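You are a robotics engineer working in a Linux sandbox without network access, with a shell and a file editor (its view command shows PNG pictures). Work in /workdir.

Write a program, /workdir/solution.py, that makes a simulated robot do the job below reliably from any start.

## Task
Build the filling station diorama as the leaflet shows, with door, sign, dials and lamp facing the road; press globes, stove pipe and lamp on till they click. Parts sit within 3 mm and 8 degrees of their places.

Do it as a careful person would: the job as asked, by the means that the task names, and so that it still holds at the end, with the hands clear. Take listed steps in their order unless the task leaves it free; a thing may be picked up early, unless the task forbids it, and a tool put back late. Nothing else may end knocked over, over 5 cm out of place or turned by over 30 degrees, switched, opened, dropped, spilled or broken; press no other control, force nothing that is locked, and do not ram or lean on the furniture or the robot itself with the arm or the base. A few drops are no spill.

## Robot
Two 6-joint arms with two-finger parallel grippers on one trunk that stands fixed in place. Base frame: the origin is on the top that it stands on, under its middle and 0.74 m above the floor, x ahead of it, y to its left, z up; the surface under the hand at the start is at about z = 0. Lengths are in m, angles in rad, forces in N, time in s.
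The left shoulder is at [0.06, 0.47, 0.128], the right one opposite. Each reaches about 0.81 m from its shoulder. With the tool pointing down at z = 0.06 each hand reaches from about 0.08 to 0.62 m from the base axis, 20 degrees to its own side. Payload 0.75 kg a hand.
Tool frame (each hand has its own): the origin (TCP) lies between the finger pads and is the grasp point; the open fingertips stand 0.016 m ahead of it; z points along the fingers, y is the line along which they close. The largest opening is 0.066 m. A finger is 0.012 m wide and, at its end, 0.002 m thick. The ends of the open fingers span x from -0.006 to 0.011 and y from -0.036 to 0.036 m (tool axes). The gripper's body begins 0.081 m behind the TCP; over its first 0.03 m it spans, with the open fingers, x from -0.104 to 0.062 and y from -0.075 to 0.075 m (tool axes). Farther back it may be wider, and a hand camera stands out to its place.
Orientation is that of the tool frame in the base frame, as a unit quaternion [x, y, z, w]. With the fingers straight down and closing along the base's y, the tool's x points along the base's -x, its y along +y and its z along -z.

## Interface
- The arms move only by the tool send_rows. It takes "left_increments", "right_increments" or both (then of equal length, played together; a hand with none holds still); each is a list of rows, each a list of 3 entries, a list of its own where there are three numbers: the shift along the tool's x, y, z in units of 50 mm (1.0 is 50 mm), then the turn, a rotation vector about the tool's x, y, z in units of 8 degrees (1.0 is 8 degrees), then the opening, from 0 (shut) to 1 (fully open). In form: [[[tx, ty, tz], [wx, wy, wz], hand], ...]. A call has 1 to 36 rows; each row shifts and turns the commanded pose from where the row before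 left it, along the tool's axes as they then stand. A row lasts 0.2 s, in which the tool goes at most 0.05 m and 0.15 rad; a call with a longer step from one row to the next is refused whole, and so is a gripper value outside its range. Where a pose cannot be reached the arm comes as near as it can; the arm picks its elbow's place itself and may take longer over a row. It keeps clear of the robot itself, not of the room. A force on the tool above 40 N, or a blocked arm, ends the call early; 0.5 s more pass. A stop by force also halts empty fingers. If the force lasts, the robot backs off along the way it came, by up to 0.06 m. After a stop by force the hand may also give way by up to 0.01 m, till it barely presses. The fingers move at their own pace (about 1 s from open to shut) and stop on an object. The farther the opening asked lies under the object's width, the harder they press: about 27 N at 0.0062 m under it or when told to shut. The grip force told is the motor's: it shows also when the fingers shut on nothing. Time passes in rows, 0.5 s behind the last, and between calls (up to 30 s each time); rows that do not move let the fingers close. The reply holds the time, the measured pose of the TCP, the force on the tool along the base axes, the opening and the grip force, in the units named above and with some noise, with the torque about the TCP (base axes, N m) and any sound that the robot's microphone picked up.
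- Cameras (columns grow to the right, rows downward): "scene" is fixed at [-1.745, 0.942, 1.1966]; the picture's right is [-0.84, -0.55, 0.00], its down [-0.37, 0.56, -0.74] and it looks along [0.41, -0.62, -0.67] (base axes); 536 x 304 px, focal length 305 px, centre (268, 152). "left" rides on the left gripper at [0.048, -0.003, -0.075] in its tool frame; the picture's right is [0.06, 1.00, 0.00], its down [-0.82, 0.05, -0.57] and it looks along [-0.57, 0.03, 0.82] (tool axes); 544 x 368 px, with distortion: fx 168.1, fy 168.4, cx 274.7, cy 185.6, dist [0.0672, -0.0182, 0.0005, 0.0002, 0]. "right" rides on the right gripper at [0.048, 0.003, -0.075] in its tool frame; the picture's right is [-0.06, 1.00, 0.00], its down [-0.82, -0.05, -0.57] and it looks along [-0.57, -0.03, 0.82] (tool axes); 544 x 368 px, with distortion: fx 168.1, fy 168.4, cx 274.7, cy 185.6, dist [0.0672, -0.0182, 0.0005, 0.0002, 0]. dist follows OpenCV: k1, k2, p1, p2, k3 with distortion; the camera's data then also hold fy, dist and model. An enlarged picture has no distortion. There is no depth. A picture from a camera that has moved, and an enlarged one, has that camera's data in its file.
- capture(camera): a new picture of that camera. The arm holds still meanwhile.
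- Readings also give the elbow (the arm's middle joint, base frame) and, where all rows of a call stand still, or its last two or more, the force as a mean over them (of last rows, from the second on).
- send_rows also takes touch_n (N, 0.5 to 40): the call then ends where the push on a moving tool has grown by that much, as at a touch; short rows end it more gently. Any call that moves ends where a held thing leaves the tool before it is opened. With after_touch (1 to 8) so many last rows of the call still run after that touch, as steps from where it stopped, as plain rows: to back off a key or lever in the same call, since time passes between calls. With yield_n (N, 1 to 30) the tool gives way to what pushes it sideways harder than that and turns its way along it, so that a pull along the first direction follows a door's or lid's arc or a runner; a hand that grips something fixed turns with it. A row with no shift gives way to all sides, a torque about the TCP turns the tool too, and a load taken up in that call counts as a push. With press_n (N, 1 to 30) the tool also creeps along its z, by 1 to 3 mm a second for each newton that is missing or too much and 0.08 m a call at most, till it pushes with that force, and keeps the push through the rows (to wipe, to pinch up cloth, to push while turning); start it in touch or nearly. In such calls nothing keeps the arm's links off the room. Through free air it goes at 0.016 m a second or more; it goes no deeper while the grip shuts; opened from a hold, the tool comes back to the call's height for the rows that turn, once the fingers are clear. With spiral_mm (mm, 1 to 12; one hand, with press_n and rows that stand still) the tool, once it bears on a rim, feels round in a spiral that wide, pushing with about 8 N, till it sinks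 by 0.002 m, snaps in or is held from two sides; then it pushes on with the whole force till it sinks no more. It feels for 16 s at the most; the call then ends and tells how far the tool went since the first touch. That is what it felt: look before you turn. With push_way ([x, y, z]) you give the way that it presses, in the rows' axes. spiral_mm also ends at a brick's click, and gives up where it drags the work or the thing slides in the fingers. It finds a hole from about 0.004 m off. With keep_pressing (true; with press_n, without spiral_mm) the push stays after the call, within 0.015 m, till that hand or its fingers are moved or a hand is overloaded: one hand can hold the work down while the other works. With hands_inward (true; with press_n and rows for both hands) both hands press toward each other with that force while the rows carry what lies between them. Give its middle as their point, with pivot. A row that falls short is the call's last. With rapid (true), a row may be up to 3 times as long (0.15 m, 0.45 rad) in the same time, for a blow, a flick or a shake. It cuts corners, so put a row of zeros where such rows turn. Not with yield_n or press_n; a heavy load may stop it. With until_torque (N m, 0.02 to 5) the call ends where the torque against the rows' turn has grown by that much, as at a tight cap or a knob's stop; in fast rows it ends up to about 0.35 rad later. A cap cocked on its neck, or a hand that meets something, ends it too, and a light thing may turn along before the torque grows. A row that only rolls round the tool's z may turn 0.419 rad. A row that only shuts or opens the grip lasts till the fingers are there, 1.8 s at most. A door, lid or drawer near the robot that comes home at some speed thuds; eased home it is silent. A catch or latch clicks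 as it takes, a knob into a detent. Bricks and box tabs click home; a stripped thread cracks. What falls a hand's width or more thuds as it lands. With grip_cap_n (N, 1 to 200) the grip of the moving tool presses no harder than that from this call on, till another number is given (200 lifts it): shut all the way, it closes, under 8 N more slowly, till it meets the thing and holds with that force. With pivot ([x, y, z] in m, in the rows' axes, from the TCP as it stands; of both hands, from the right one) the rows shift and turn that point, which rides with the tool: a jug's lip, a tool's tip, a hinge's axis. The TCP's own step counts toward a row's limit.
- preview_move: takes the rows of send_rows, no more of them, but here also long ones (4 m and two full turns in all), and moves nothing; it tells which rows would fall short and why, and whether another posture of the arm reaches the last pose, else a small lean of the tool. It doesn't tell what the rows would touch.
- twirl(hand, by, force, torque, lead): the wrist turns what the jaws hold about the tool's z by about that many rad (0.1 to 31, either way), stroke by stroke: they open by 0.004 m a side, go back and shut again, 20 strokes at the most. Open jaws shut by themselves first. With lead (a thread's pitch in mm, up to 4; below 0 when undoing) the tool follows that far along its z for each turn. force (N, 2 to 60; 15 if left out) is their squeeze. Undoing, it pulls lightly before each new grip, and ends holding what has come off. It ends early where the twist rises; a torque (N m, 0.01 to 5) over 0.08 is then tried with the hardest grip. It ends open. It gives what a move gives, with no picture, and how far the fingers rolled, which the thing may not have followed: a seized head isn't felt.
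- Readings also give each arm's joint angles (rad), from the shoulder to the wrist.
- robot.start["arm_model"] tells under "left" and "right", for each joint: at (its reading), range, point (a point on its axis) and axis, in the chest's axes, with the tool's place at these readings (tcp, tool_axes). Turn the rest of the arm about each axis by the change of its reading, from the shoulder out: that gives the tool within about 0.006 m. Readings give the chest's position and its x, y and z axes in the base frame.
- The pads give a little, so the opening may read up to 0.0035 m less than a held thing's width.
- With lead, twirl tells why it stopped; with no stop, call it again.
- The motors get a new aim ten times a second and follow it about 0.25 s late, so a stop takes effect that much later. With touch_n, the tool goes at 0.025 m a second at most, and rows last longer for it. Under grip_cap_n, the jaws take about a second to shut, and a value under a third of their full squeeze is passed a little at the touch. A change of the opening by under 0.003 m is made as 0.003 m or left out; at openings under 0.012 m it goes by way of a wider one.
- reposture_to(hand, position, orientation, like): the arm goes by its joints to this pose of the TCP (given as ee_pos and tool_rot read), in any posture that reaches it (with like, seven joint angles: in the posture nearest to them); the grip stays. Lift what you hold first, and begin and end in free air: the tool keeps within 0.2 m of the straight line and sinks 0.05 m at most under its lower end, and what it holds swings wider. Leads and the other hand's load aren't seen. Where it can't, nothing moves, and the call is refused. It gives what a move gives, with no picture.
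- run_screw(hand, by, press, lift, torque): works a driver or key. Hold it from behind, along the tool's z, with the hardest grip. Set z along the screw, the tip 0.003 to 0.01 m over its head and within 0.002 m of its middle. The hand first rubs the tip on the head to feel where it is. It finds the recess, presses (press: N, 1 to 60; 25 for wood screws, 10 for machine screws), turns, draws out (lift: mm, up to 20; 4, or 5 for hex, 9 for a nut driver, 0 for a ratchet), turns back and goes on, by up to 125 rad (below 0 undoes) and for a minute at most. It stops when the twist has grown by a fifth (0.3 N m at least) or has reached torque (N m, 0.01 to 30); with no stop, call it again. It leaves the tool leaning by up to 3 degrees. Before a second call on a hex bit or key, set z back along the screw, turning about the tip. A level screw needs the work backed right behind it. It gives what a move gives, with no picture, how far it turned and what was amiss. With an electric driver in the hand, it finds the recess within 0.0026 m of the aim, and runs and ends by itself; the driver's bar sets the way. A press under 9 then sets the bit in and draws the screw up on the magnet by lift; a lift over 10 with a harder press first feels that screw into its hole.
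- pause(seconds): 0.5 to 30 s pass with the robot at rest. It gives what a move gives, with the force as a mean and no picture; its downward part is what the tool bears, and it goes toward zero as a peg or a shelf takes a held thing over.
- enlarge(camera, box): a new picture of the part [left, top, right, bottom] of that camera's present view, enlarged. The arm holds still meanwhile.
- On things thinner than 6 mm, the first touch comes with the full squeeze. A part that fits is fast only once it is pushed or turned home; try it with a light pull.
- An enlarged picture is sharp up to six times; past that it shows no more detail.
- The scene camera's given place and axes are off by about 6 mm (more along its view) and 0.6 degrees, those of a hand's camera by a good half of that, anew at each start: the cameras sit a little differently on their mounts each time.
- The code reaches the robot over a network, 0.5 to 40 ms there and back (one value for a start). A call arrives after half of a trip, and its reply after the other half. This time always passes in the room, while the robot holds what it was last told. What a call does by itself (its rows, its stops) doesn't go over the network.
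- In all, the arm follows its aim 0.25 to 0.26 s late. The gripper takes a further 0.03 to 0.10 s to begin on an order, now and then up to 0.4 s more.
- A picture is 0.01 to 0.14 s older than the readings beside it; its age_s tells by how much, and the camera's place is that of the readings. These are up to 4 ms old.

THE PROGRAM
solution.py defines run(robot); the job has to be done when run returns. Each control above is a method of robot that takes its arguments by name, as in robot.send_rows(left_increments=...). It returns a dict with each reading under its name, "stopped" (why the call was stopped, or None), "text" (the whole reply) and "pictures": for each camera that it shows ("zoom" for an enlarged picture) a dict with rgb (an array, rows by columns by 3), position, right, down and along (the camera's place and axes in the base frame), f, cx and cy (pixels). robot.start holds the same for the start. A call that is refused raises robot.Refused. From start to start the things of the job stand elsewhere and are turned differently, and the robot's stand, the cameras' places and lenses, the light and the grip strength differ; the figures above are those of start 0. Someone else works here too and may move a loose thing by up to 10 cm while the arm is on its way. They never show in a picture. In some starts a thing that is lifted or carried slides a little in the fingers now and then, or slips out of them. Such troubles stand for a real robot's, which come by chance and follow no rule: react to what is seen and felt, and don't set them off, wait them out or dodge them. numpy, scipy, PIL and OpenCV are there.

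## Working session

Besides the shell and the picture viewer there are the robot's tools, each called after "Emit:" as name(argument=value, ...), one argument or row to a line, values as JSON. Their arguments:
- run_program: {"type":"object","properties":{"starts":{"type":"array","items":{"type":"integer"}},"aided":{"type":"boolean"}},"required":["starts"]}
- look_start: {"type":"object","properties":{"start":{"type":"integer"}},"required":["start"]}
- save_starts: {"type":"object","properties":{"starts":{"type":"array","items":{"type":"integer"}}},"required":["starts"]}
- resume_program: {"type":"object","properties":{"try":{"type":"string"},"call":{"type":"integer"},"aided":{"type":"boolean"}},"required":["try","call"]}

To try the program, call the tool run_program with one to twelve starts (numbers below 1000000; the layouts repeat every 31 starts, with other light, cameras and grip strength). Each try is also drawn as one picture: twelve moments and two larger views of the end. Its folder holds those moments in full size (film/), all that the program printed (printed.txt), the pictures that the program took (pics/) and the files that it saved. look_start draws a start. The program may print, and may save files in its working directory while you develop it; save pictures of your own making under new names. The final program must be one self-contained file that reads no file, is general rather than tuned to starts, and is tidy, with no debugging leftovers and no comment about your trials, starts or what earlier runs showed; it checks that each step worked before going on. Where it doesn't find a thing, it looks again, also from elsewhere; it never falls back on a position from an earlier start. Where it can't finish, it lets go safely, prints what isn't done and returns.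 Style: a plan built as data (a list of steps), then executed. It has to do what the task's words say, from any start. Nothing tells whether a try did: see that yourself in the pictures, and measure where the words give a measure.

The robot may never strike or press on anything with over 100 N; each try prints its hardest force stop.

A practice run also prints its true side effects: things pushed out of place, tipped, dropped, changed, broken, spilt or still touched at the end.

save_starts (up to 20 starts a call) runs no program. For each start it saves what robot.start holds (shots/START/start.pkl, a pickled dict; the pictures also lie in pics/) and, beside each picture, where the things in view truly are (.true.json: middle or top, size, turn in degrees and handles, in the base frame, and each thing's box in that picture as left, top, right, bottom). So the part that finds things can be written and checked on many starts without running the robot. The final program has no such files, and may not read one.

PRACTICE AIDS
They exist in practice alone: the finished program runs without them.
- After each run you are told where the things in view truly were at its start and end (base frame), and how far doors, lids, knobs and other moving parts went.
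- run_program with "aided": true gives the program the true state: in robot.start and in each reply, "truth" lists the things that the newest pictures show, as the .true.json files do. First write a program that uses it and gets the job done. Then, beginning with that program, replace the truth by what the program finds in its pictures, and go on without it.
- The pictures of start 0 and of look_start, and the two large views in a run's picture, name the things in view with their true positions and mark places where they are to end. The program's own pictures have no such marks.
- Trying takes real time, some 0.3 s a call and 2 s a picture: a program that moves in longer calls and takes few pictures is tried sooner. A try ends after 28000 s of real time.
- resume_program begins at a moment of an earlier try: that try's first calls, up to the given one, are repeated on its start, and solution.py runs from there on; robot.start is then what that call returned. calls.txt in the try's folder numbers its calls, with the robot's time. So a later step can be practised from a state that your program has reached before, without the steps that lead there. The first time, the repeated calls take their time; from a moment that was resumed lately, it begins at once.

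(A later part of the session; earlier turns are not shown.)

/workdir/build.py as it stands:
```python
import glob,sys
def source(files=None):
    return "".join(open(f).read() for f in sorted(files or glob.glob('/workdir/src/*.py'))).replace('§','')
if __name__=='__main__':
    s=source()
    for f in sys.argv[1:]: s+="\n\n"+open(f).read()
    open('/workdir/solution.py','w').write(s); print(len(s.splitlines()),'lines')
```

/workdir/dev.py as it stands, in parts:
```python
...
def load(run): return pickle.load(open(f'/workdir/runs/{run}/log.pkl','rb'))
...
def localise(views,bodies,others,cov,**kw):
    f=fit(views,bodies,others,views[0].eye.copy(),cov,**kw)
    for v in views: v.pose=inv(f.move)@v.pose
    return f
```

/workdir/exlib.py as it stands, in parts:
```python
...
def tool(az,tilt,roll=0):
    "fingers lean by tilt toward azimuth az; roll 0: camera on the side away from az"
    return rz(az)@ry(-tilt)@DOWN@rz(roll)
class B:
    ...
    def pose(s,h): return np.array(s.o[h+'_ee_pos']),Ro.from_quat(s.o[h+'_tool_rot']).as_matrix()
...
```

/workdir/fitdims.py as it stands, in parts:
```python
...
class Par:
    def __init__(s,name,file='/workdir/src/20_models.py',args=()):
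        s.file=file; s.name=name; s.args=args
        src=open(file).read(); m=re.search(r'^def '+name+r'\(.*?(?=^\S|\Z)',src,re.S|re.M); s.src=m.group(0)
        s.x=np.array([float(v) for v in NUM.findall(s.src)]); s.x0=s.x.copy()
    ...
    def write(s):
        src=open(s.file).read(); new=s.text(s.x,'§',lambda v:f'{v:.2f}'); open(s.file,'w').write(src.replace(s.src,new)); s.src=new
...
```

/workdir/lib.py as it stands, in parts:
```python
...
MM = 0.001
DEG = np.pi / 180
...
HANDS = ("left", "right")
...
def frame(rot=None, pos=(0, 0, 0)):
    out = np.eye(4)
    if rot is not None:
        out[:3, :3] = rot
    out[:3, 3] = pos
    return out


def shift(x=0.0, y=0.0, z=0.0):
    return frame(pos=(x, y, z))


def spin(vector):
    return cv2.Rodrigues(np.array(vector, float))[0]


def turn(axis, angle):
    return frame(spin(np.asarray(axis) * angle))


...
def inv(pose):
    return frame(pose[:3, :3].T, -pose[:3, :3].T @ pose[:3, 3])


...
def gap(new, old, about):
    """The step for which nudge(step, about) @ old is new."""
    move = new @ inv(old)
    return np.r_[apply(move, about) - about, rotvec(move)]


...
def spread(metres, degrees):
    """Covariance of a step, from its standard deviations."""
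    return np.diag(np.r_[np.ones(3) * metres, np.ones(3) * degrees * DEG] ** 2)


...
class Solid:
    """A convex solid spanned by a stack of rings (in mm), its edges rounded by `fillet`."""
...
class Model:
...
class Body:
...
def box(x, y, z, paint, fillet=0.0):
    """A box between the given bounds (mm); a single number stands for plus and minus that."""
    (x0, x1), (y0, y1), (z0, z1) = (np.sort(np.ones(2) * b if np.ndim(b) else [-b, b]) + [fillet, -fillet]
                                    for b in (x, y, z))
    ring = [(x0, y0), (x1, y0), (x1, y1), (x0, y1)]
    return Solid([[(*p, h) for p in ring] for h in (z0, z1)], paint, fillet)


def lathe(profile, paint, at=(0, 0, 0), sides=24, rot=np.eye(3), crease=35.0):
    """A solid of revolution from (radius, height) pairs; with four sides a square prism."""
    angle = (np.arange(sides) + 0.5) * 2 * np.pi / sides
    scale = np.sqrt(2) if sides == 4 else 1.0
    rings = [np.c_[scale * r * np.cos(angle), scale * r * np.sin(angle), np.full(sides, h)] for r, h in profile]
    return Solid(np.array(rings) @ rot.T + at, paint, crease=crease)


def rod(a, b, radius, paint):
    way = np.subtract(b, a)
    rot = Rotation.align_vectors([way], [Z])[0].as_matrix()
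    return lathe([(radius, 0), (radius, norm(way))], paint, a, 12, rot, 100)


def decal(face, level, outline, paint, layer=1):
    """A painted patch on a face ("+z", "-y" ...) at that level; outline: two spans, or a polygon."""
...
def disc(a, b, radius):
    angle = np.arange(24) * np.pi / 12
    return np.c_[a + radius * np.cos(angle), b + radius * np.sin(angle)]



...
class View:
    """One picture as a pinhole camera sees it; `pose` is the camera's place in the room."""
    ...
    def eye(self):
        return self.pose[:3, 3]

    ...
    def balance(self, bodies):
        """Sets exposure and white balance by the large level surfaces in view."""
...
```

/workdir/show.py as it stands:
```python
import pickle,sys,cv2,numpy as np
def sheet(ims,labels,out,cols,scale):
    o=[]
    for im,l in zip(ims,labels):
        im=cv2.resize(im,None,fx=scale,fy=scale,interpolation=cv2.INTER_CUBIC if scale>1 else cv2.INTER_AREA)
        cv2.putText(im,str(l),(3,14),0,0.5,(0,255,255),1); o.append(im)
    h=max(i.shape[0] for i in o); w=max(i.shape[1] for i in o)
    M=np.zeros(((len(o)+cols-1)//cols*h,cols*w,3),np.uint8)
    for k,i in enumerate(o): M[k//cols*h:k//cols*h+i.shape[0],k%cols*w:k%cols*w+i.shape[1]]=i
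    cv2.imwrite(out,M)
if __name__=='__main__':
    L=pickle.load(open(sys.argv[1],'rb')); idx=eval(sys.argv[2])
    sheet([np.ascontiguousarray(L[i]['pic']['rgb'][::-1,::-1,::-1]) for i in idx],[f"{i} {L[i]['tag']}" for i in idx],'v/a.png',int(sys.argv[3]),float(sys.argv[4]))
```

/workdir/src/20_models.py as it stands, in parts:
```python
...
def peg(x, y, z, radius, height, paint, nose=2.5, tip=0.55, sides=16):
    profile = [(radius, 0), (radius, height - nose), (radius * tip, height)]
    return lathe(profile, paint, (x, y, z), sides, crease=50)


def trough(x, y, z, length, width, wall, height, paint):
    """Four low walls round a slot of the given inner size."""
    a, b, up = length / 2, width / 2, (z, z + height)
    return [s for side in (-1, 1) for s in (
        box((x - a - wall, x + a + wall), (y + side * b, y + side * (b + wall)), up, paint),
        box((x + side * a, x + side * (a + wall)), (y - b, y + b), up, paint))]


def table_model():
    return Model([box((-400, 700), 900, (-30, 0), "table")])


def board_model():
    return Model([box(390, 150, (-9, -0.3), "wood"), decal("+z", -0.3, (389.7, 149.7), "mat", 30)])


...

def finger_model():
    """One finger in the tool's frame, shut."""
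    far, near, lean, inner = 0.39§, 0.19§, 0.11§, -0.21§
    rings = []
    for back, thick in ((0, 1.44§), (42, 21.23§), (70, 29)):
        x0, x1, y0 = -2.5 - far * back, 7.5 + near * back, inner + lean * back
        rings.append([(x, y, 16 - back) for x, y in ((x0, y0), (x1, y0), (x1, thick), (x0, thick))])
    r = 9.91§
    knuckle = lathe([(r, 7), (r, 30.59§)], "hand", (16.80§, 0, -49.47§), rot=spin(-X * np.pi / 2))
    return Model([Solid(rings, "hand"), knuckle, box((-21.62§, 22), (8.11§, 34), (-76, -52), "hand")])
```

View /workdir/v/a.png

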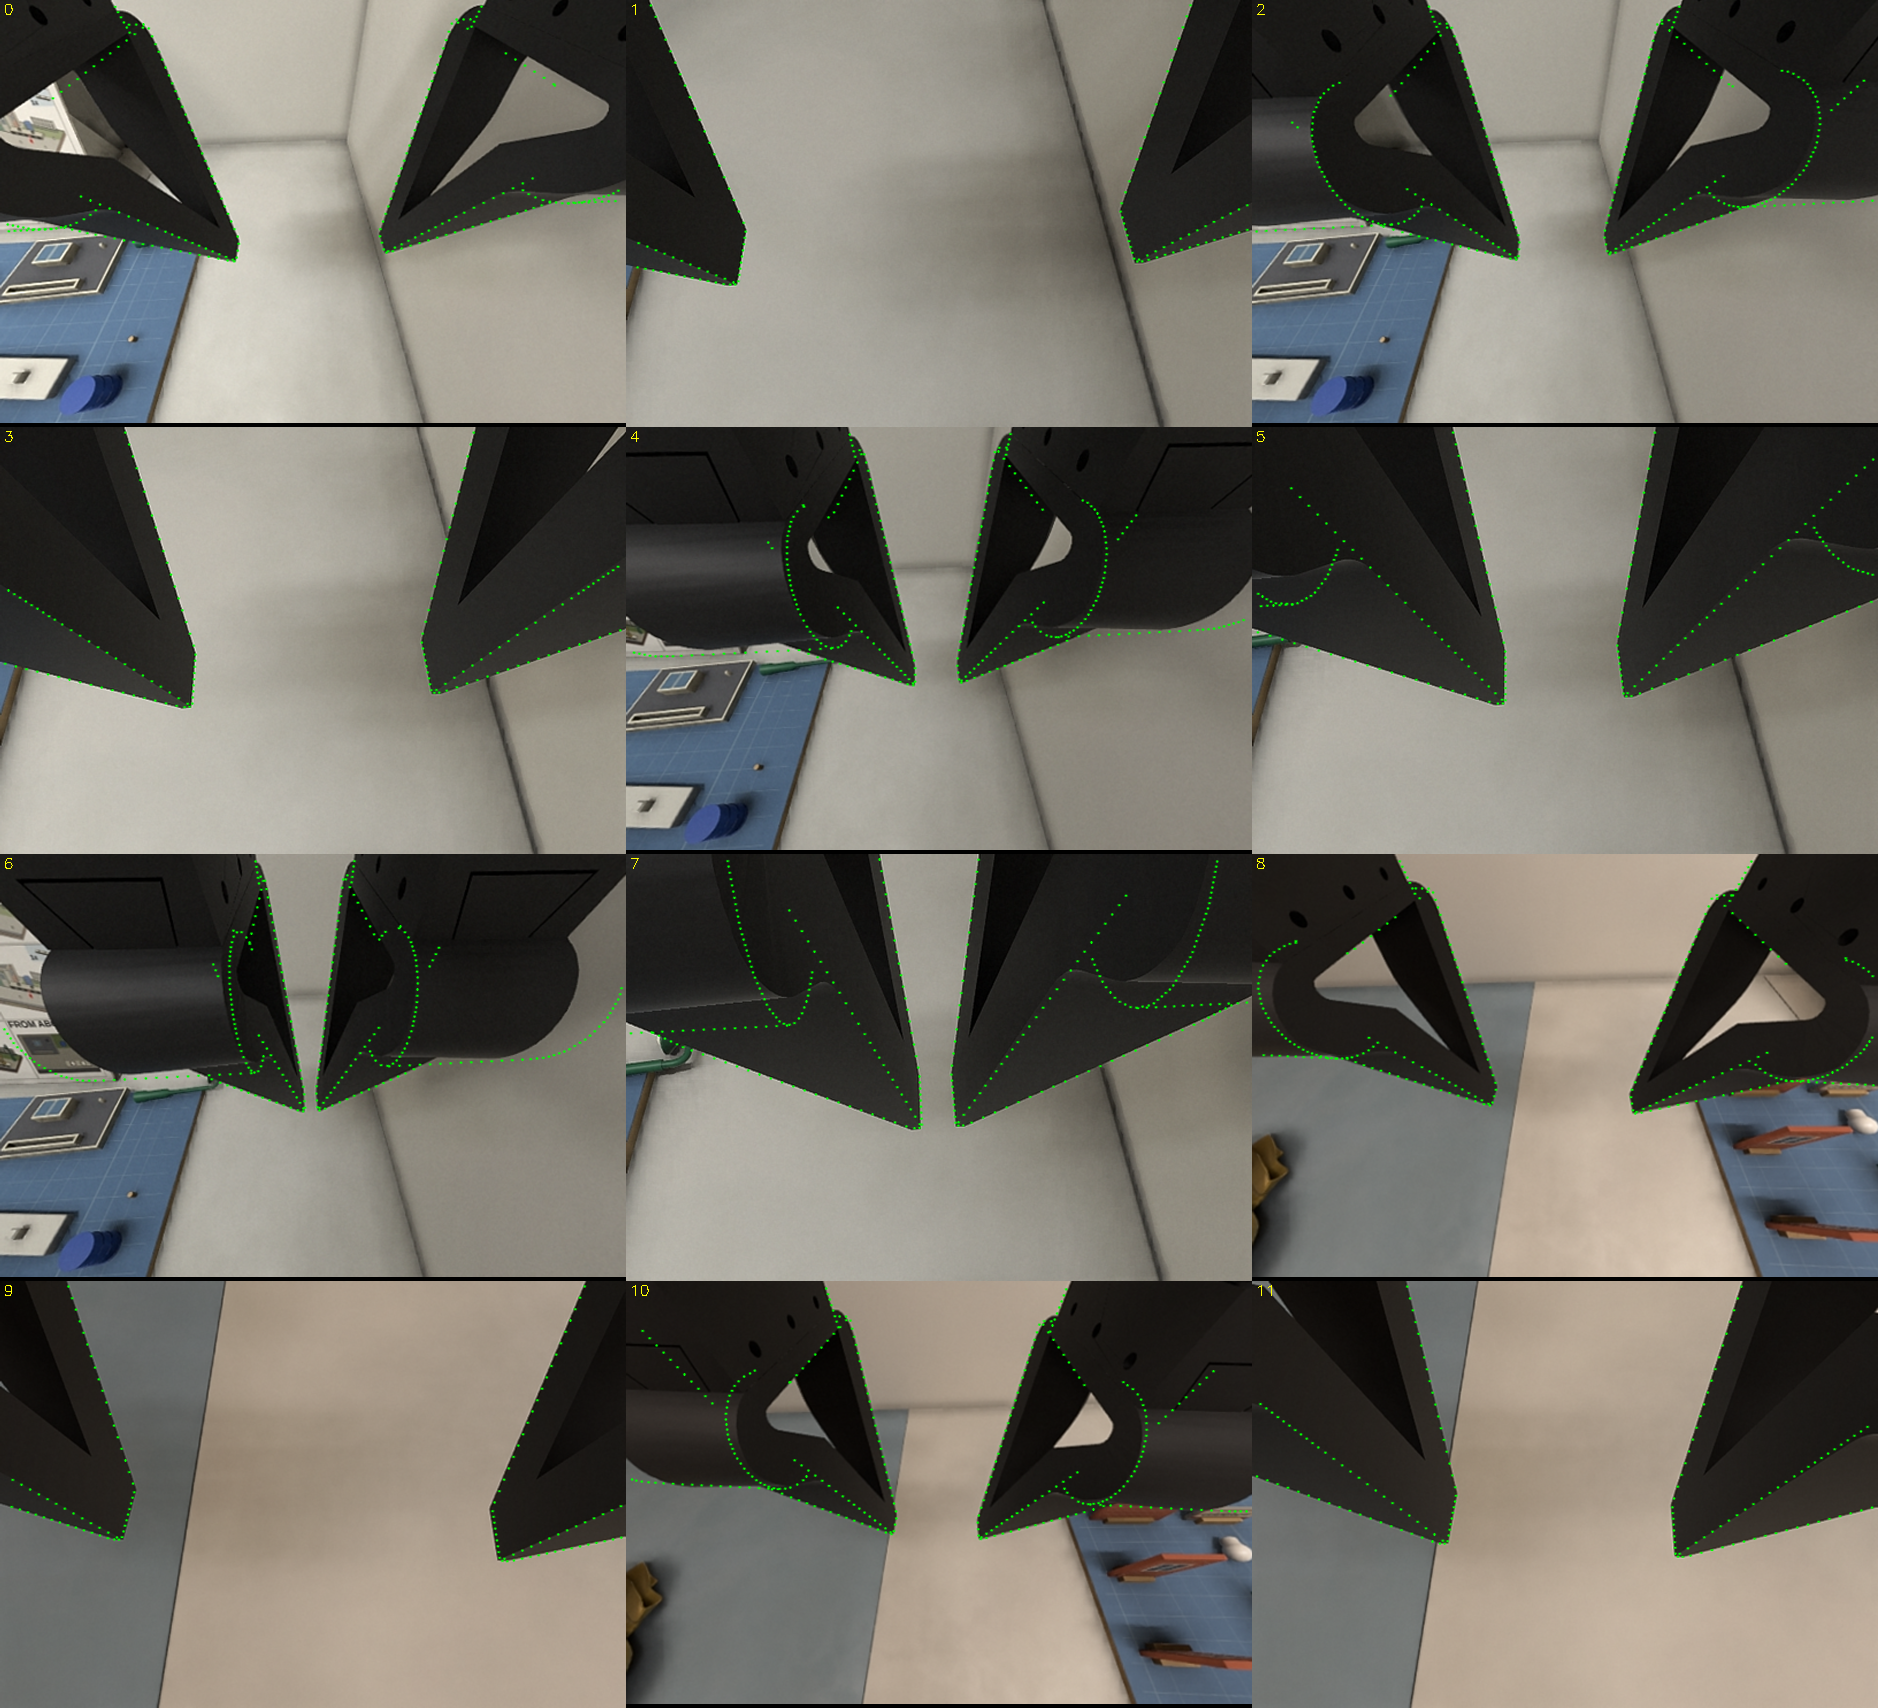

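```bash
cd /workdir; python - <<'E'
s=open('src/20_models.py').read()
s=s[:s.index('def finger_model')]+'''def finger_model():
    """One finger in the tool's frame, shut."""
    rings = []
    for back, y1 in ((0, 1.44), (42, 21.2), (70, 29)):
        x0, x1, y0 = -2.5 - 0.39 * back, 7.5 + 0.19 * back, -0.2 + 0.11 * back
        rings.append([(x, y, 16 - back) for x, y in ((x0, y0), (x1, y0), (x1, y1), (x0, y1))])
    knuckle = lathe([(10.2, 6.5), (10.2, 30)], "other", (16.8, 0, -49.5), 12, spin(-X * np.pi / 2))
    return Model([Solid(rings, "hand"), knuckle, box((-31, 22), (6, 34), (-76, -44), "other")])


def slab(length, height, paint, fillet):
    return box(length / 2, 2.5, (0, height), paint, fillet)


def back_model():
    return Model([slab(89§, 76§, "brick", 1.0)])


def side_model():
    w, z0, z1, rim, bar = 14§, 33§, 60§, 2§, 1§
    solids = [slab(51§, 76§, "brick", 1.0)]
    for face, level in (("-y", -2.5), ("+y", 2.5)):
        solids.append(decal(face, level, (w, (z0, z1)), "white"))
        middle = (z0 + z1) / 2
        solids += [decal(face, level, ((a * bar, a * (w - rim)), span), "glass", 2)
                   for a in (-1, 1) for span in ((z0 + rim, middle - bar), (middle + bar, z1 - rim))]
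    return Model(solids)


def front_model():
    w, sill, head, x0, x1 = 44.5§, 26§, 61§, -35§, 8§
    spans = [(w, (0, sill)), (w, (head, 76§)), ((-w, x0), (sill, head)), ((x1, w), (sill, head)),
             ((-14.5§, -12.5§), (sill, head))]
    return Model([box(x, 2.5, z, "green") for x, z in spans]
                 + [decal("-y", -2.5, ((15§, 36§), (2§, 58§)), "white"),
                    decal("-y", -2.5, ((18§, 33§), (32§, 54§)), "glass", 2),
                    decal("-y", -2.5, (38§, (64§, 73§)), "white"),
                    decal("-y", -2.5, (37§, (67.5§, 69.5§)), "red", 2)])


def sign_model():
    return Model([slab(72§, 30§, "grey", 1.0), decal("-y", -2.5, (35§, (10§, 29§)), "red"),
                  decal("-y", -2.5, (33§, (12§, 27§)), "white", 2)])


def fence_model():
    w, half, top, sill = 38§, 3§, 40§, 12§
    pickets = [box((x - half, x + half), 2.45, (sill - 1, top), "white", 0.8) for x in np.linspace(half - w, w - half, 8)]
    return Model(pickets + [box(w, 2.5, (0, sill), "white", 0.8), box(w, 2.5, (28§, 33§), "white", 0.5)])


def counter_model():
    z, r, d = 28§, 2.8§, 13
    return Model([box(22§, 9§, (0, z), "walnut", 0.5), box(23§, 10§, (z, 30§), "oak", 0.5)]
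                 + [decal("-z", 0, disc(s * d, 0, r), "black") for s in (-1, 1)])


def roof_model():
    top = 10§
    x, y, a, b, h = -12§, 14§, 14§, 12§, 22§
    c, d, e = 0.6§, 12§, 10§
    return Model([box(60§, 41§, (0, top), "cream", 0.6), decal("+z", top, (58§, 39§), "road"),
                  box((x - a, x + a), (y - b, y + b), (top, h), "cream", 0.8),
                  peg(38§, 22§, top, 2.3§, 9§, "cream", 1.6§, 0.55§)]
                 + [decal("+z", h, ((x + s * c, x + s * d), (y - e, y + e)), "glass") for s in (-1, 1)]
                 + trough(0§, -29§, top, 73§, 6§, 2§, 8§, "cream"))


def island_model():
    top, d, r, h, n, t = 12§, 22§, 3.5§, 8§, 1.5§, 0.7§
    first, width, pitch, z0, z1 = -52§, 11§, 21§, 1.5§, 10.5§
    return Model([box(55§, 15§, (0, top), "white", 1.5)] + [peg(s * d, 0, top, r, h, "white", n, t, 4) for s in (-1, 1)]
                 + [decal(face, 15 * s, ((-s * x, -s * (x + width)), (z0, z1)), "black")
                    for face, s in (("-y", -1), ("+y", 1)) for x in first + pitch * np.arange(5)])


def pump_model(paint):
    w, d, top, zc = 10.5§, 8.5§, 54§, 42§
    hose = [(w, -4§, 37§), (w, -3.5§, 25§), (w, 0§, 17§), (w, 3.5§, 28§), (w, 3.5§, 47§)]
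    lw = 7.5§
    return Model([box(w, d, (0, top), paint, 1.2), peg(0, 0, top, 2.3§, 7§, paint, 1.6§, 0.55§),
                  decal("-y", -d, disc(0, zc, 8.5§), "black"), decal("-y", -d, disc(0, zc, 7.5§), "white", 2),
                  decal("-y", -d, (lw, (7§, 28§)), "white"), decal("-y", -d, (lw, (15§, 20§)), "black", 2),
                  decal("-z", 0, (4, 4), "black")]
                 + [rod(a, b, 1.1, "black") for a, b in zip(hose, hose[1:])])


def drum_model():
    r, rib = 11§, 11.5§
    return Model([lathe([(r, 0), (r, 32§)], "blue"), decal("-z", 0, disc(0, 0, 4.5), "black")]
                 + [lathe([(rib, z), (rib, z + 1)], "blue") for z in (0.5§, 10.5§, 20.5§, 31§)])


def pipe_model():
    socket, shaft, cap, z0, z1 = 7§, 5.5§, 8.5§, 30§, 12§
    return Model([lathe([(socket, 0), (socket, 10§), (shaft, z1)], "black", crease=60),
                  lathe([(shaft, z1), (shaft, z0)], "black"),
                  lathe([(cap, z0), (cap, 32§), (1.5§, 37§)], "black")])


def lamp_model():
    foot, stem, pole, z0, z1, z2 = 9§, 7.5§, 3§, 14§, 42§, 94§
    reach, top, z3, z4 = -20§, 104§, 96§, 88§
    arm = [(0, 0, z2), (0, 0, 100§), (0, -4§, top), (0, -16§, 103§), (0, reach, 100§), (0, reach, z3)]
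    return Model([lathe([(foot, 0), (foot, 11§), (stem, z0)], "green", crease=60),
                  lathe([(stem, z0), (stem, 38§), (pole, z1)], "green", crease=60),
                  lathe([(pole, z1), (pole, z2)], "green", sides=16),
                  lathe([(8§, z4), (8§, 89§), (2.5§, z3)], "green", (0, reach, 0)),
                  lathe([(1.5§, 85§), (3.5§, 86.5§), (4§, z4)], "white", (0, reach, 0), 12),
                  decal("-z", 0, disc(0, 0, 3.5), "black")]
                 + [rod(a, b, 2.0, "green") for a, b in zip(arm, arm[1:])])


def globe_model():
    neck, z = 7§, 9§
    ball = [(neck, z), (9§, 13§), (10§, 17§), (9.3§, 21§), (7§, 24.5§), (3.5§, 26.5§), (0.3, 27§)]
    return Model([lathe([(6.8§, 0), (neck, z)], "white"), lathe(ball, "white", crease=80),
                  decal("-z", 0, disc(0, 0, 2.8§), "black")])


def rack_model(length):
    return Model([box(length / 2, (s * 3§, s * 8§), (0, 10§), "wood", 0.5) for s in (-1, 1)])
'''
open('src/20_models.py','w').write(s)
E
cat >> dev.py <<'E'
MIR=np.diag([1.,-1,1,1])
def tp(o,h): return frame(Rotation.from_quat(o[h+'_tool_rot']).as_matrix(),o[h+'_ee_pos'])
_F=finger_model()
def calib(pics,o,h):
    vs=[View(p) for p in pics]; T=tp(o,h); g=o[h+'_finger_gap']
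    for v in vs: v.pose=inv(T)@v.pose
    T0=vs[0].pose.copy()
    f=localise(vs,[Body(_F,shift(y=g/2)),Body(_F,MIR@shift(y=g/2))],[],spread(3.5*MM,.35))
    return vs[0].pose,gap(vs[0].pose,T0,T0[:3,3]),f
E
cat > t6.py <<'E'
from dev import *
R=[]
for s in range(31):
    o=pickle.load(open(f'shots/{s}/start.pkl','rb'))
    for h in HANDS:
        _,d,f=calib([o['pictures'][h]],o,h); R.append(np.r_[d*np.r_[[1000]*3,[57.3]*3],f.support])
R=np.array(R); print(R[:12].round(2)); print(R[::2].mean(0),R[1::2].mean(0),R.std(0),R[:,6].min())
E
python t6.py
```

```text
[[-4.47 -5.17  0.68  0.02  0.06 -0.05  0.3 ]
 [ 1.34 -1.6   2.87  0.08  0.11  0.09  0.27]
 [ 0.86 -1.38 -5.56  0.09  0.   -0.18  0.46]
 [-4.49  0.01 10.45  0.13  0.34 -0.28  0.3 ]
 [ 0.78  2.27  0.09 -0.14  0.1  -0.14  0.55]
 [-0.01 -2.34 -2.97 -0.01 -0.05  0.04  0.44]
 [ 0.65  1.22 -2.64  0.01 -0.01 -0.08  0.34]
 [ 0.91 -2.59 -1.32  0.09 -0.03  0.09  0.53]
 [-5.09 -0.75  2.05  0.06  0.08 -0.15  0.48]
 [-0.43 -1.39  1.18 -0.01  0.11  0.32  0.4 ]
 [ 1.39 -2.75  3.61 -0.03 -0.03  0.04  0.44]
 [ 0.2   2.18  2.43  0.1   0.09 -0.12  0.33]]
[-1.2188 -0.4087  1.3822 -0.0123  0.1165 -0.0596  0.4   ] [-1.5794  0.604   2.3261  0.0216  0.1184  0.0635  0.3949] [3.0477 2.2171 3.2398 0.0991 0.1038 0.163  0.0937] 0.15980586936623195
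```

```bash
cd /workdir; python - <<'E'
s=open('src/20_models.py').read()
s=s.replace("x0, x1, y0 = -2.5 - 0.39 * back, 7.5 + 0.19 * back","x0, x1, y0 = -1.1 - 0.39 * back, 8.9 + 0.19 * back").replace("16 - back","15 - back").replace("(16.8, 0, -49.5)","(18.2, 0, -50.5)").replace("box((-31, 22), (6, 34), (-76, -44)","box((-29, 23), (6, 34), (-77, -45)")
open('src/20_models.py','w').write(s)
E
cat >> dev.py <<'E'
NAMES={'shop counter':counter_model,'brick back wall':back_model,'brick side wall':side_model,'shop front':front_model,'flat roof':roof_model,'garage sign':sign_model,'pump island':island_model,'red petrol pump':lambda:pump_model('red'),'yellow petrol pump':lambda:pump_model('yellow'),'oil drum':drum_model,'picket fence':fence_model,'stove pipe':pipe_model,'pump globe':globe_model,'diorama base':base_model}
def hand_bodies(tool,g): return [Body(_F,tool@shift(y=g/2)),Body(_F,tool@MIR@shift(y=g/2))]
def truth(start):
    d={}
    for f in glob.glob(f'/workdir/shots/{start}/pics/*.true.json'):
        for t in json.load(open(f))['things']: d[(t['name'],tuple(t['centre']))]=t
    return list(d.values())
def scene(start):
    out=[]
    for t in truth(start):
        if t['name'] in NAMES and t.get('tilt',0)==0:
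            b=Body(NAMES[t['name']](),shift(*t['centre'][:2],t['foot_top_z'][0])@turn(Z,t['yaw']*DEG)); b.name=t['name']; out.append(b)
            if b.name=='diorama base':
                m=Body(board_model(),b.pose@shift(y=-.01)); m.name='board'; out.append(m)
    return out
TABLE=Body(table_model(),np.eye(4))
E
cat > t7.py <<'E'
from dev import *
out={}
for run,st in(('007_start17',17),('009_start17',17),('009_start1',1),('009_start2',2)):
    L=load(run); S=scene(st); cam={}; last={}
    big=[b for b in S if b.name in('board','diorama base','flat roof','brick back wall','brick side wall')]; rest=[b for b in S if b not in big]+[TABLE]
    for i,e in enumerate(L):
        h=e['h']; T=tp(e['o'],h)
        if 'dist' in e['pic']:
            if h not in cam: cam[h]=calib([e['pic']],e['o'],h)[0]
            v=View(e['pic']); best=None
            for T1 in [T]+([T@last[h]] if h in last else []):
                v.pose=T1@cam[h]; v.hand=hand_bodies(T1,e['o'][h+'_finger_gap'])
                for cov in(spread(7*MM,2.5),spread(3*MM,1)):
                    f=localise([v],big,rest,cov); v.hand=hand_bodies(v.pose@inv(cam[h]),e['o'][h+'_finger_gap'])
                    v.balance(S+[TABLE])
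                if best is None or f.support>best[0].support: best=f,v.pose.copy()
            f,P=best; true=P@inv(cam[h]); last[h]=inv(T)@true
            print(run,i,h,e['tag'],round(f.support,2),f.count,(gap(true,T,T[:3,3])*np.r_[[1000]*3,[57.3]*3]).round(1),(np.sqrt(np.diag(f.cov))*np.r_[[1000]*3,[57.3]*3]).round(1))
        out[run,i]=dict(pose=P,true=true,read=T,cov=f.cov,support=f.support,h=h,q=e['o'][h+'_joint angles'],gap=e['o'][h+'_finger_gap'],wide='dist' in e['pic'])
pickle.dump(out,open('v/loc.pkl','wb'))
E
time python t7.py
```

```text
007_start17 0 left shop 0.46 528 [ 1.2 -2.9 -0.6  2.8 -3.  -1.7] [0.3 0.4 0.4 0.1 0.1 0.1]
007_start17 2 left post 0.4 534 [ 1.8 -2.1 -0.5  2.7 -3.  -2.1] [0.5 0.4 0.4 0.1 0.1 0.1]
007_start17 4 left shop 0.49 691 [ -2.6 -10.3   4.5   1.9  -3.4  -3.7] [0.3 0.2 0.3 0.1 0.1 0.1]
007_start17 6 left shop 0.51 559 [-6.5 -3.3 -8.   3.3 -2.3 -3.4] [0.2 0.2 0.3 0.1 0.1 0.1]
007_start17 8 left sign 0.48 584 [-2.  -9.4  2.7  2.8 -2.6 -4. ] [0.2 0.3 0.3 0.  0.1 0. ]
007_start17 10 left back 0.49 405 [-2.3 -8.4  0.1  3.4 -1.5 -3.9] [0.3 0.2 0.4 0.1 0.2 0. ]
007_start17 12 left side 0.45 525 [ 4.2 -9.2  7.6  2.1 -3.5 -3.7] [0.5 0.4 0.5 0.1 0.1 0.1]
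007_start17 14 left side 0.39 506 [ 1.2  2.1 -1.8  3.7 -1.3 -3.1] [0.4 0.3 0.4 0.1 0.1 0.1]
007_start17 16 left front 0.39 283 [-9.  -0.9 -9.6  3.7 -0.5 -4. ] [0.2 0.2 0.3 0.1 0.1 0.1]
007_start17 18 left front 0.31 374 [ 3.  -1.2  0.7  2.9 -2.9 -3. ] [0.4 0.5 0.3 0.1 0.2 0.1]
007_start17 20 left fence 0.28 547 [ -0.7 -12.1   7.5   0.5  -3.2  -4.3] [0.3 0.6 0.7 0.1 0.2 0.1]
007_start17 22 left counter 0.41 374 [  1.7 -11.5   9.1   0.4  -3.6  -4. ] [0.4 0.6 0.9 0.1 0.2 0.1]
007_start17 24 left counter 0.43 226 [-8.9  2.8 -8.   3.6 -0.1 -4.4] [0.5 0.3 0.3 0.1 0.2 0.1]
007_start17 26 left globe 0.39 595 [ 2.8 -0.9 -1.   2.9 -2.7 -2.8] [0.4 0.4 0.3 0.1 0.1 0.1]
007_start17 28 left globe 0.27 603 [-0.9 -9.1  4.6  1.7 -3.3 -4. ] [0.4 0.5 0.6 0.1 0.2 0.1]
007_start17 30 right base 0.46 667 [-3.8  7.9  2.7  1.9 -1.9  0.5] [0.4 0.5 0.3 0.1 0.1 0.1]
007_start17 32 right grass 0.44 578 [-1.7  8.4  2.8  1.6 -1.5  0.7] [0.4 0.5 0.3 0.1 0.1 0. ]
007_start17 34 right ipegs 0.39 654 [-6.3  8.3  2.1  2.3 -1.9  0.7] [0.4 0.5 0.5 0.1 0.2 0.1]
007_start17 36 right baseside 0.47 447 [-1.  -3.8 -2.6 -0.9 -1.3 -1.7] [0.6 0.4 0.4 0.1 0.1 0.1]
007_start17 39 right shop 0.54 459 [-0.9  0.1  1.6  0.9 -2.  -1.5] [0.2 0.2 0.3 0.1 0.1 0.1]
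007_start17 41 right basefront 0.52 574 [-10.7   6.5   6.4   2.5  -1.2   1.7] [0.4 0.3 0.5 0.1 0.1 0.1]
007_start17 43 right roof 0.37 473 [ 3.4  5.3  1.5  1.1 -0.7  0.5] [0.9 0.4 0.4 0.1 0.3 0.1]
007_start17 45 right roof 0.47 646 [-11.5   9.2   1.    1.5   0.    2.8] [0.4 0.3 0.4 0.  0.1 0.1]
007_start17 47 right roof 0.4 515 [-17.    3.8   5.2   1.6   1.3   2.6] [0.5 0.4 0.6 0.1 0.1 0.1]
007_start17 49 right island 0.29 357 [-17.4  -5.1  -2.   -1.3   2.    0.5] [0.7 0.6 0.3 0.1 0.1 0.1]
007_start17 51 right island 0.27 419 [-15.7   6.7   3.9   1.9   0.3   2.3] [1.  0.5 0.9 0.1 0.2 0.1]
007_start17 53 right red 0.27 418 [-15.2   4.2  -6.6   0.1   1.1   2.7] [0.6 0.8 0.9 0.1 0.2 0.1]
007_start17 55 right red 0.38 308 [-19.4   0.1   3.6   0.8   2.    2.1] [0.6 0.9 0.8 0.2 0.2 0.1]
007_start17 57 right yellow 0.28 444 [-17.6   3.8  -1.9   0.4   1.4   2.6] [0.7 0.7 0.9 0.1 0.2 0.1]
007_start17 59 right drum 0.28 262 [-12.9  -5.   -7.1  -1.4   2.2   0.6] [1.  0.5 1.  0.1 0.2 0.1]
007_start17 61 right pipe 0.31 239 [-18.8  -3.6  -1.9  -1.1   1.9   0.4] [0.7 0.8 2.  0.3 0.3 0.1]
007_start17 63 right  0.36 211 [-19.5  -3.6  -5.1  -0.4   1.5   0.7] [1.1 1.  2.  0.3 0.4 0.1]
009_start17 0 left fing 0.25 214 [-1.5  4.6 -0.   3.5  0.8 -2. ] [1.4 1.9 1.9 0.4 0.3 0.2]
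009_start17 2 left fing 0.25 225 [-1.8  5.4 -0.   3.3  0.7 -1.9] [1.3 1.9 1.9 0.4 0.3 0.2]
009_start17 4 left fing 0.26 233 [-1.3  4.   0.1  3.5  0.9 -2. ] [1.2 1.6 1.7 0.4 0.2 0.2]
009_start17 6 left fing 0.28 251 [-1.6  3.5  0.1  3.7  0.8 -1.9] [1.1 1.6 1.6 0.4 0.2 0.2]
009_start17 8 right fing 0.37 217 [ 1.5 -5.9  6.9 -0.8 -2.2  0.2] [2.1 1.  2.5 0.3 0.4 0.2]
009_start17 10 right fing 0.38 228 [ 0.1 -5.   8.2 -1.1 -2.4  0.1] [2.1 1.  2.4 0.3 0.4 0.2]
009_start17 12 right fing 0.37 239 [-0.7 -4.9  4.3 -0.7 -2.6 -0.1] [2.1 1.  2.3 0.3 0.3 0.2]
009_start17 14 right fing 0.38 239 [-0.6 -4.6  3.4 -0.6 -2.7 -0.1] [2.1 1.  2.3 0.3 0.3 0.2]
009_start17 16 right lamp 0.33 207 [ 6.2  1.8 -4.9  0.6  3.  -0.6] [1.4 0.6 0.5 0.2 0.5 0.1]
009_start17 18 right lamp 0.42 190 [-7.5  9.3  1.8  2.3 -0.2  1.9] [0.6 0.6 0.5 0.1 0.3 0.2]
009_start17 20 right lamp 0.36 176 [-2.3 -6.1 -0.9 -1.4 -1.3 -1.7] [0.7 0.4 1.1 0.2 0.2 0.1]
009_start17 22 right lamp 0.51 90 [-5.3  7.9 -0.   2.2 -0.1  1. ] [1.8 1.1 0.9 0.4 0.4 0.5]
009_start17 24 right pipe 0.35 235 [ 0.4  2.5  2.3  0.7 -2.9  0.4] [0.9 0.9 1.9 0.3 0.3 0.1]
009_start17 26 right yellow 0.41 250 [-6.3  8.3 -1.4  1.9 -1.6  1.3] [0.6 0.7 0.6 0.1 0.2 0.1]
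009_start17 28 right yellow 0.43 297 [-1.   2.4 -2.3  0.  -3.  -0.8] [0.7 0.7 0.2 0.1 0.1 0.1]
009_start17 30 right red 0.65 71 [-5.1  6.9 -8.1  0.2 -0.1  0.3] [1.6 2.8 2.7 0.6 0.5 0.1]
009_start17 32 right drum 0.36 194 [-0.7  2.1 -0.5  1.8 -3.7  0.6] [1.2 1.2 1.1 0.3 0.2 0.2]
009_start17 34 left front 0.47 196 [ 3.6  0.1  0.3  3.5 -3.  -2.6] [1.1 0.9 0.3 0.2 0.2 0.2]
009_start17 36 left side 0.39 239 [ 3.   1.7  0.5  4.4 -1.6 -2.6] [0.6 0.7 0.6 0.2 0.2 0.1]
009_start17 38 left back 0.36 427 [ 2.8  0.5  0.1  4.1 -1.9 -2.1] [0.4 0.6 0.3 0.1 0.1 0.1]
009_start17 40 right grip 0.42 229 [-1.9 -1.4 -2.8 -0.6 -1.2 -2.1] [1.2 0.9 1.2 0.2 0.2 0.2]
009_start17 42 right grip 0.42 228 [-1.7 -1.  -1.4 -0.7 -1.2 -2.2] [1.2 0.9 1.2 0.2 0.3 0.1]
009_start1 0 right red 0.35 430 [-5.1  0.3  1.5  2.3  3.1  0.3] [0.4 0.7 1.  0.1 0.2 0.1]
009_start1 2 right red 0.42 437 [-5.7 -2.8 -0.8  0.8  2.6  0.3] [0.4 1.1 0.9 0.1 0.2 0.1]
009_start1 4 right red 0.33 75 [-6.1  2.3  0.2  0.9  2.8  0.5] [1.5 2.7 2.7 0.6 0.5 0.2]
009_start1 6 right drum 0.35 354 [ 6.8  1.5  5.2  3.6 -2.4 -0.2] [1.1 0.5 0.7 0.1 0.2 0.1]
009_start1 8 right drum 0.49 50 [-8.   8.3 -1.  -1.1  2.4  0.2] [2.  2.  2.8 0.8 0.7 0.3]
009_start1 10 right pipe 0.24 481 [ 3.   1.9  5.1  3.3 -1.  -0.3] [0.7 0.4 0.8 0.1 0.2 0.1]
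009_start1 12 right pipe 0.49 147 [-8.4 -0.  -4.3  1.5  2.6  0.4] [0.7 1.4 0.8 0.4 0.2 0.2]
009_start1 14 right pipe 0.49 248 [-4.5  0.5 -2.   3.8  1.   0.4] [0.4 0.8 0.7 0.2 0.2 0.1]
009_start1 16 right lamp 0.34 358 [ 2.9 -1.6  7.1  3.6 -3.  -0.9] [0.9 0.3 0.4 0.1 0.1 0.1]
009_start1 18 right lamp 0.56 107 [-3.6 -1.  -6.2  2.3  3.1 -0. ] [1.5 0.7 1.5 0.5 0.2 0.2]
009_start1 20 right yellow 0.32 107 [-5.6 -1.9 -2.1  0.7  2.6  0.7] [1.4 0.9 0.5 0.2 0.5 0.2]
009_start2 0 left counter 0.41 253 [16.6  0.5  6.5  3.  -6.3  3.6] [0.4 0.5 0.4 0.2 0.1 0.1]
009_start2 2 left counter 0.38 166 [10.7  8.   0.3  4.4 -3.8  4.4] [1.4 1.2 0.6 0.4 0.4 0.3]
009_start2 4 right yellow 0.42 266 [-5.7 -2.2 -6.3 -2.1 -2.   3.1] [0.5 0.4 0.5 0.1 0.2 0.1]
real	0m21.111s
user	0m39.858s
sys	0m0.762s
```

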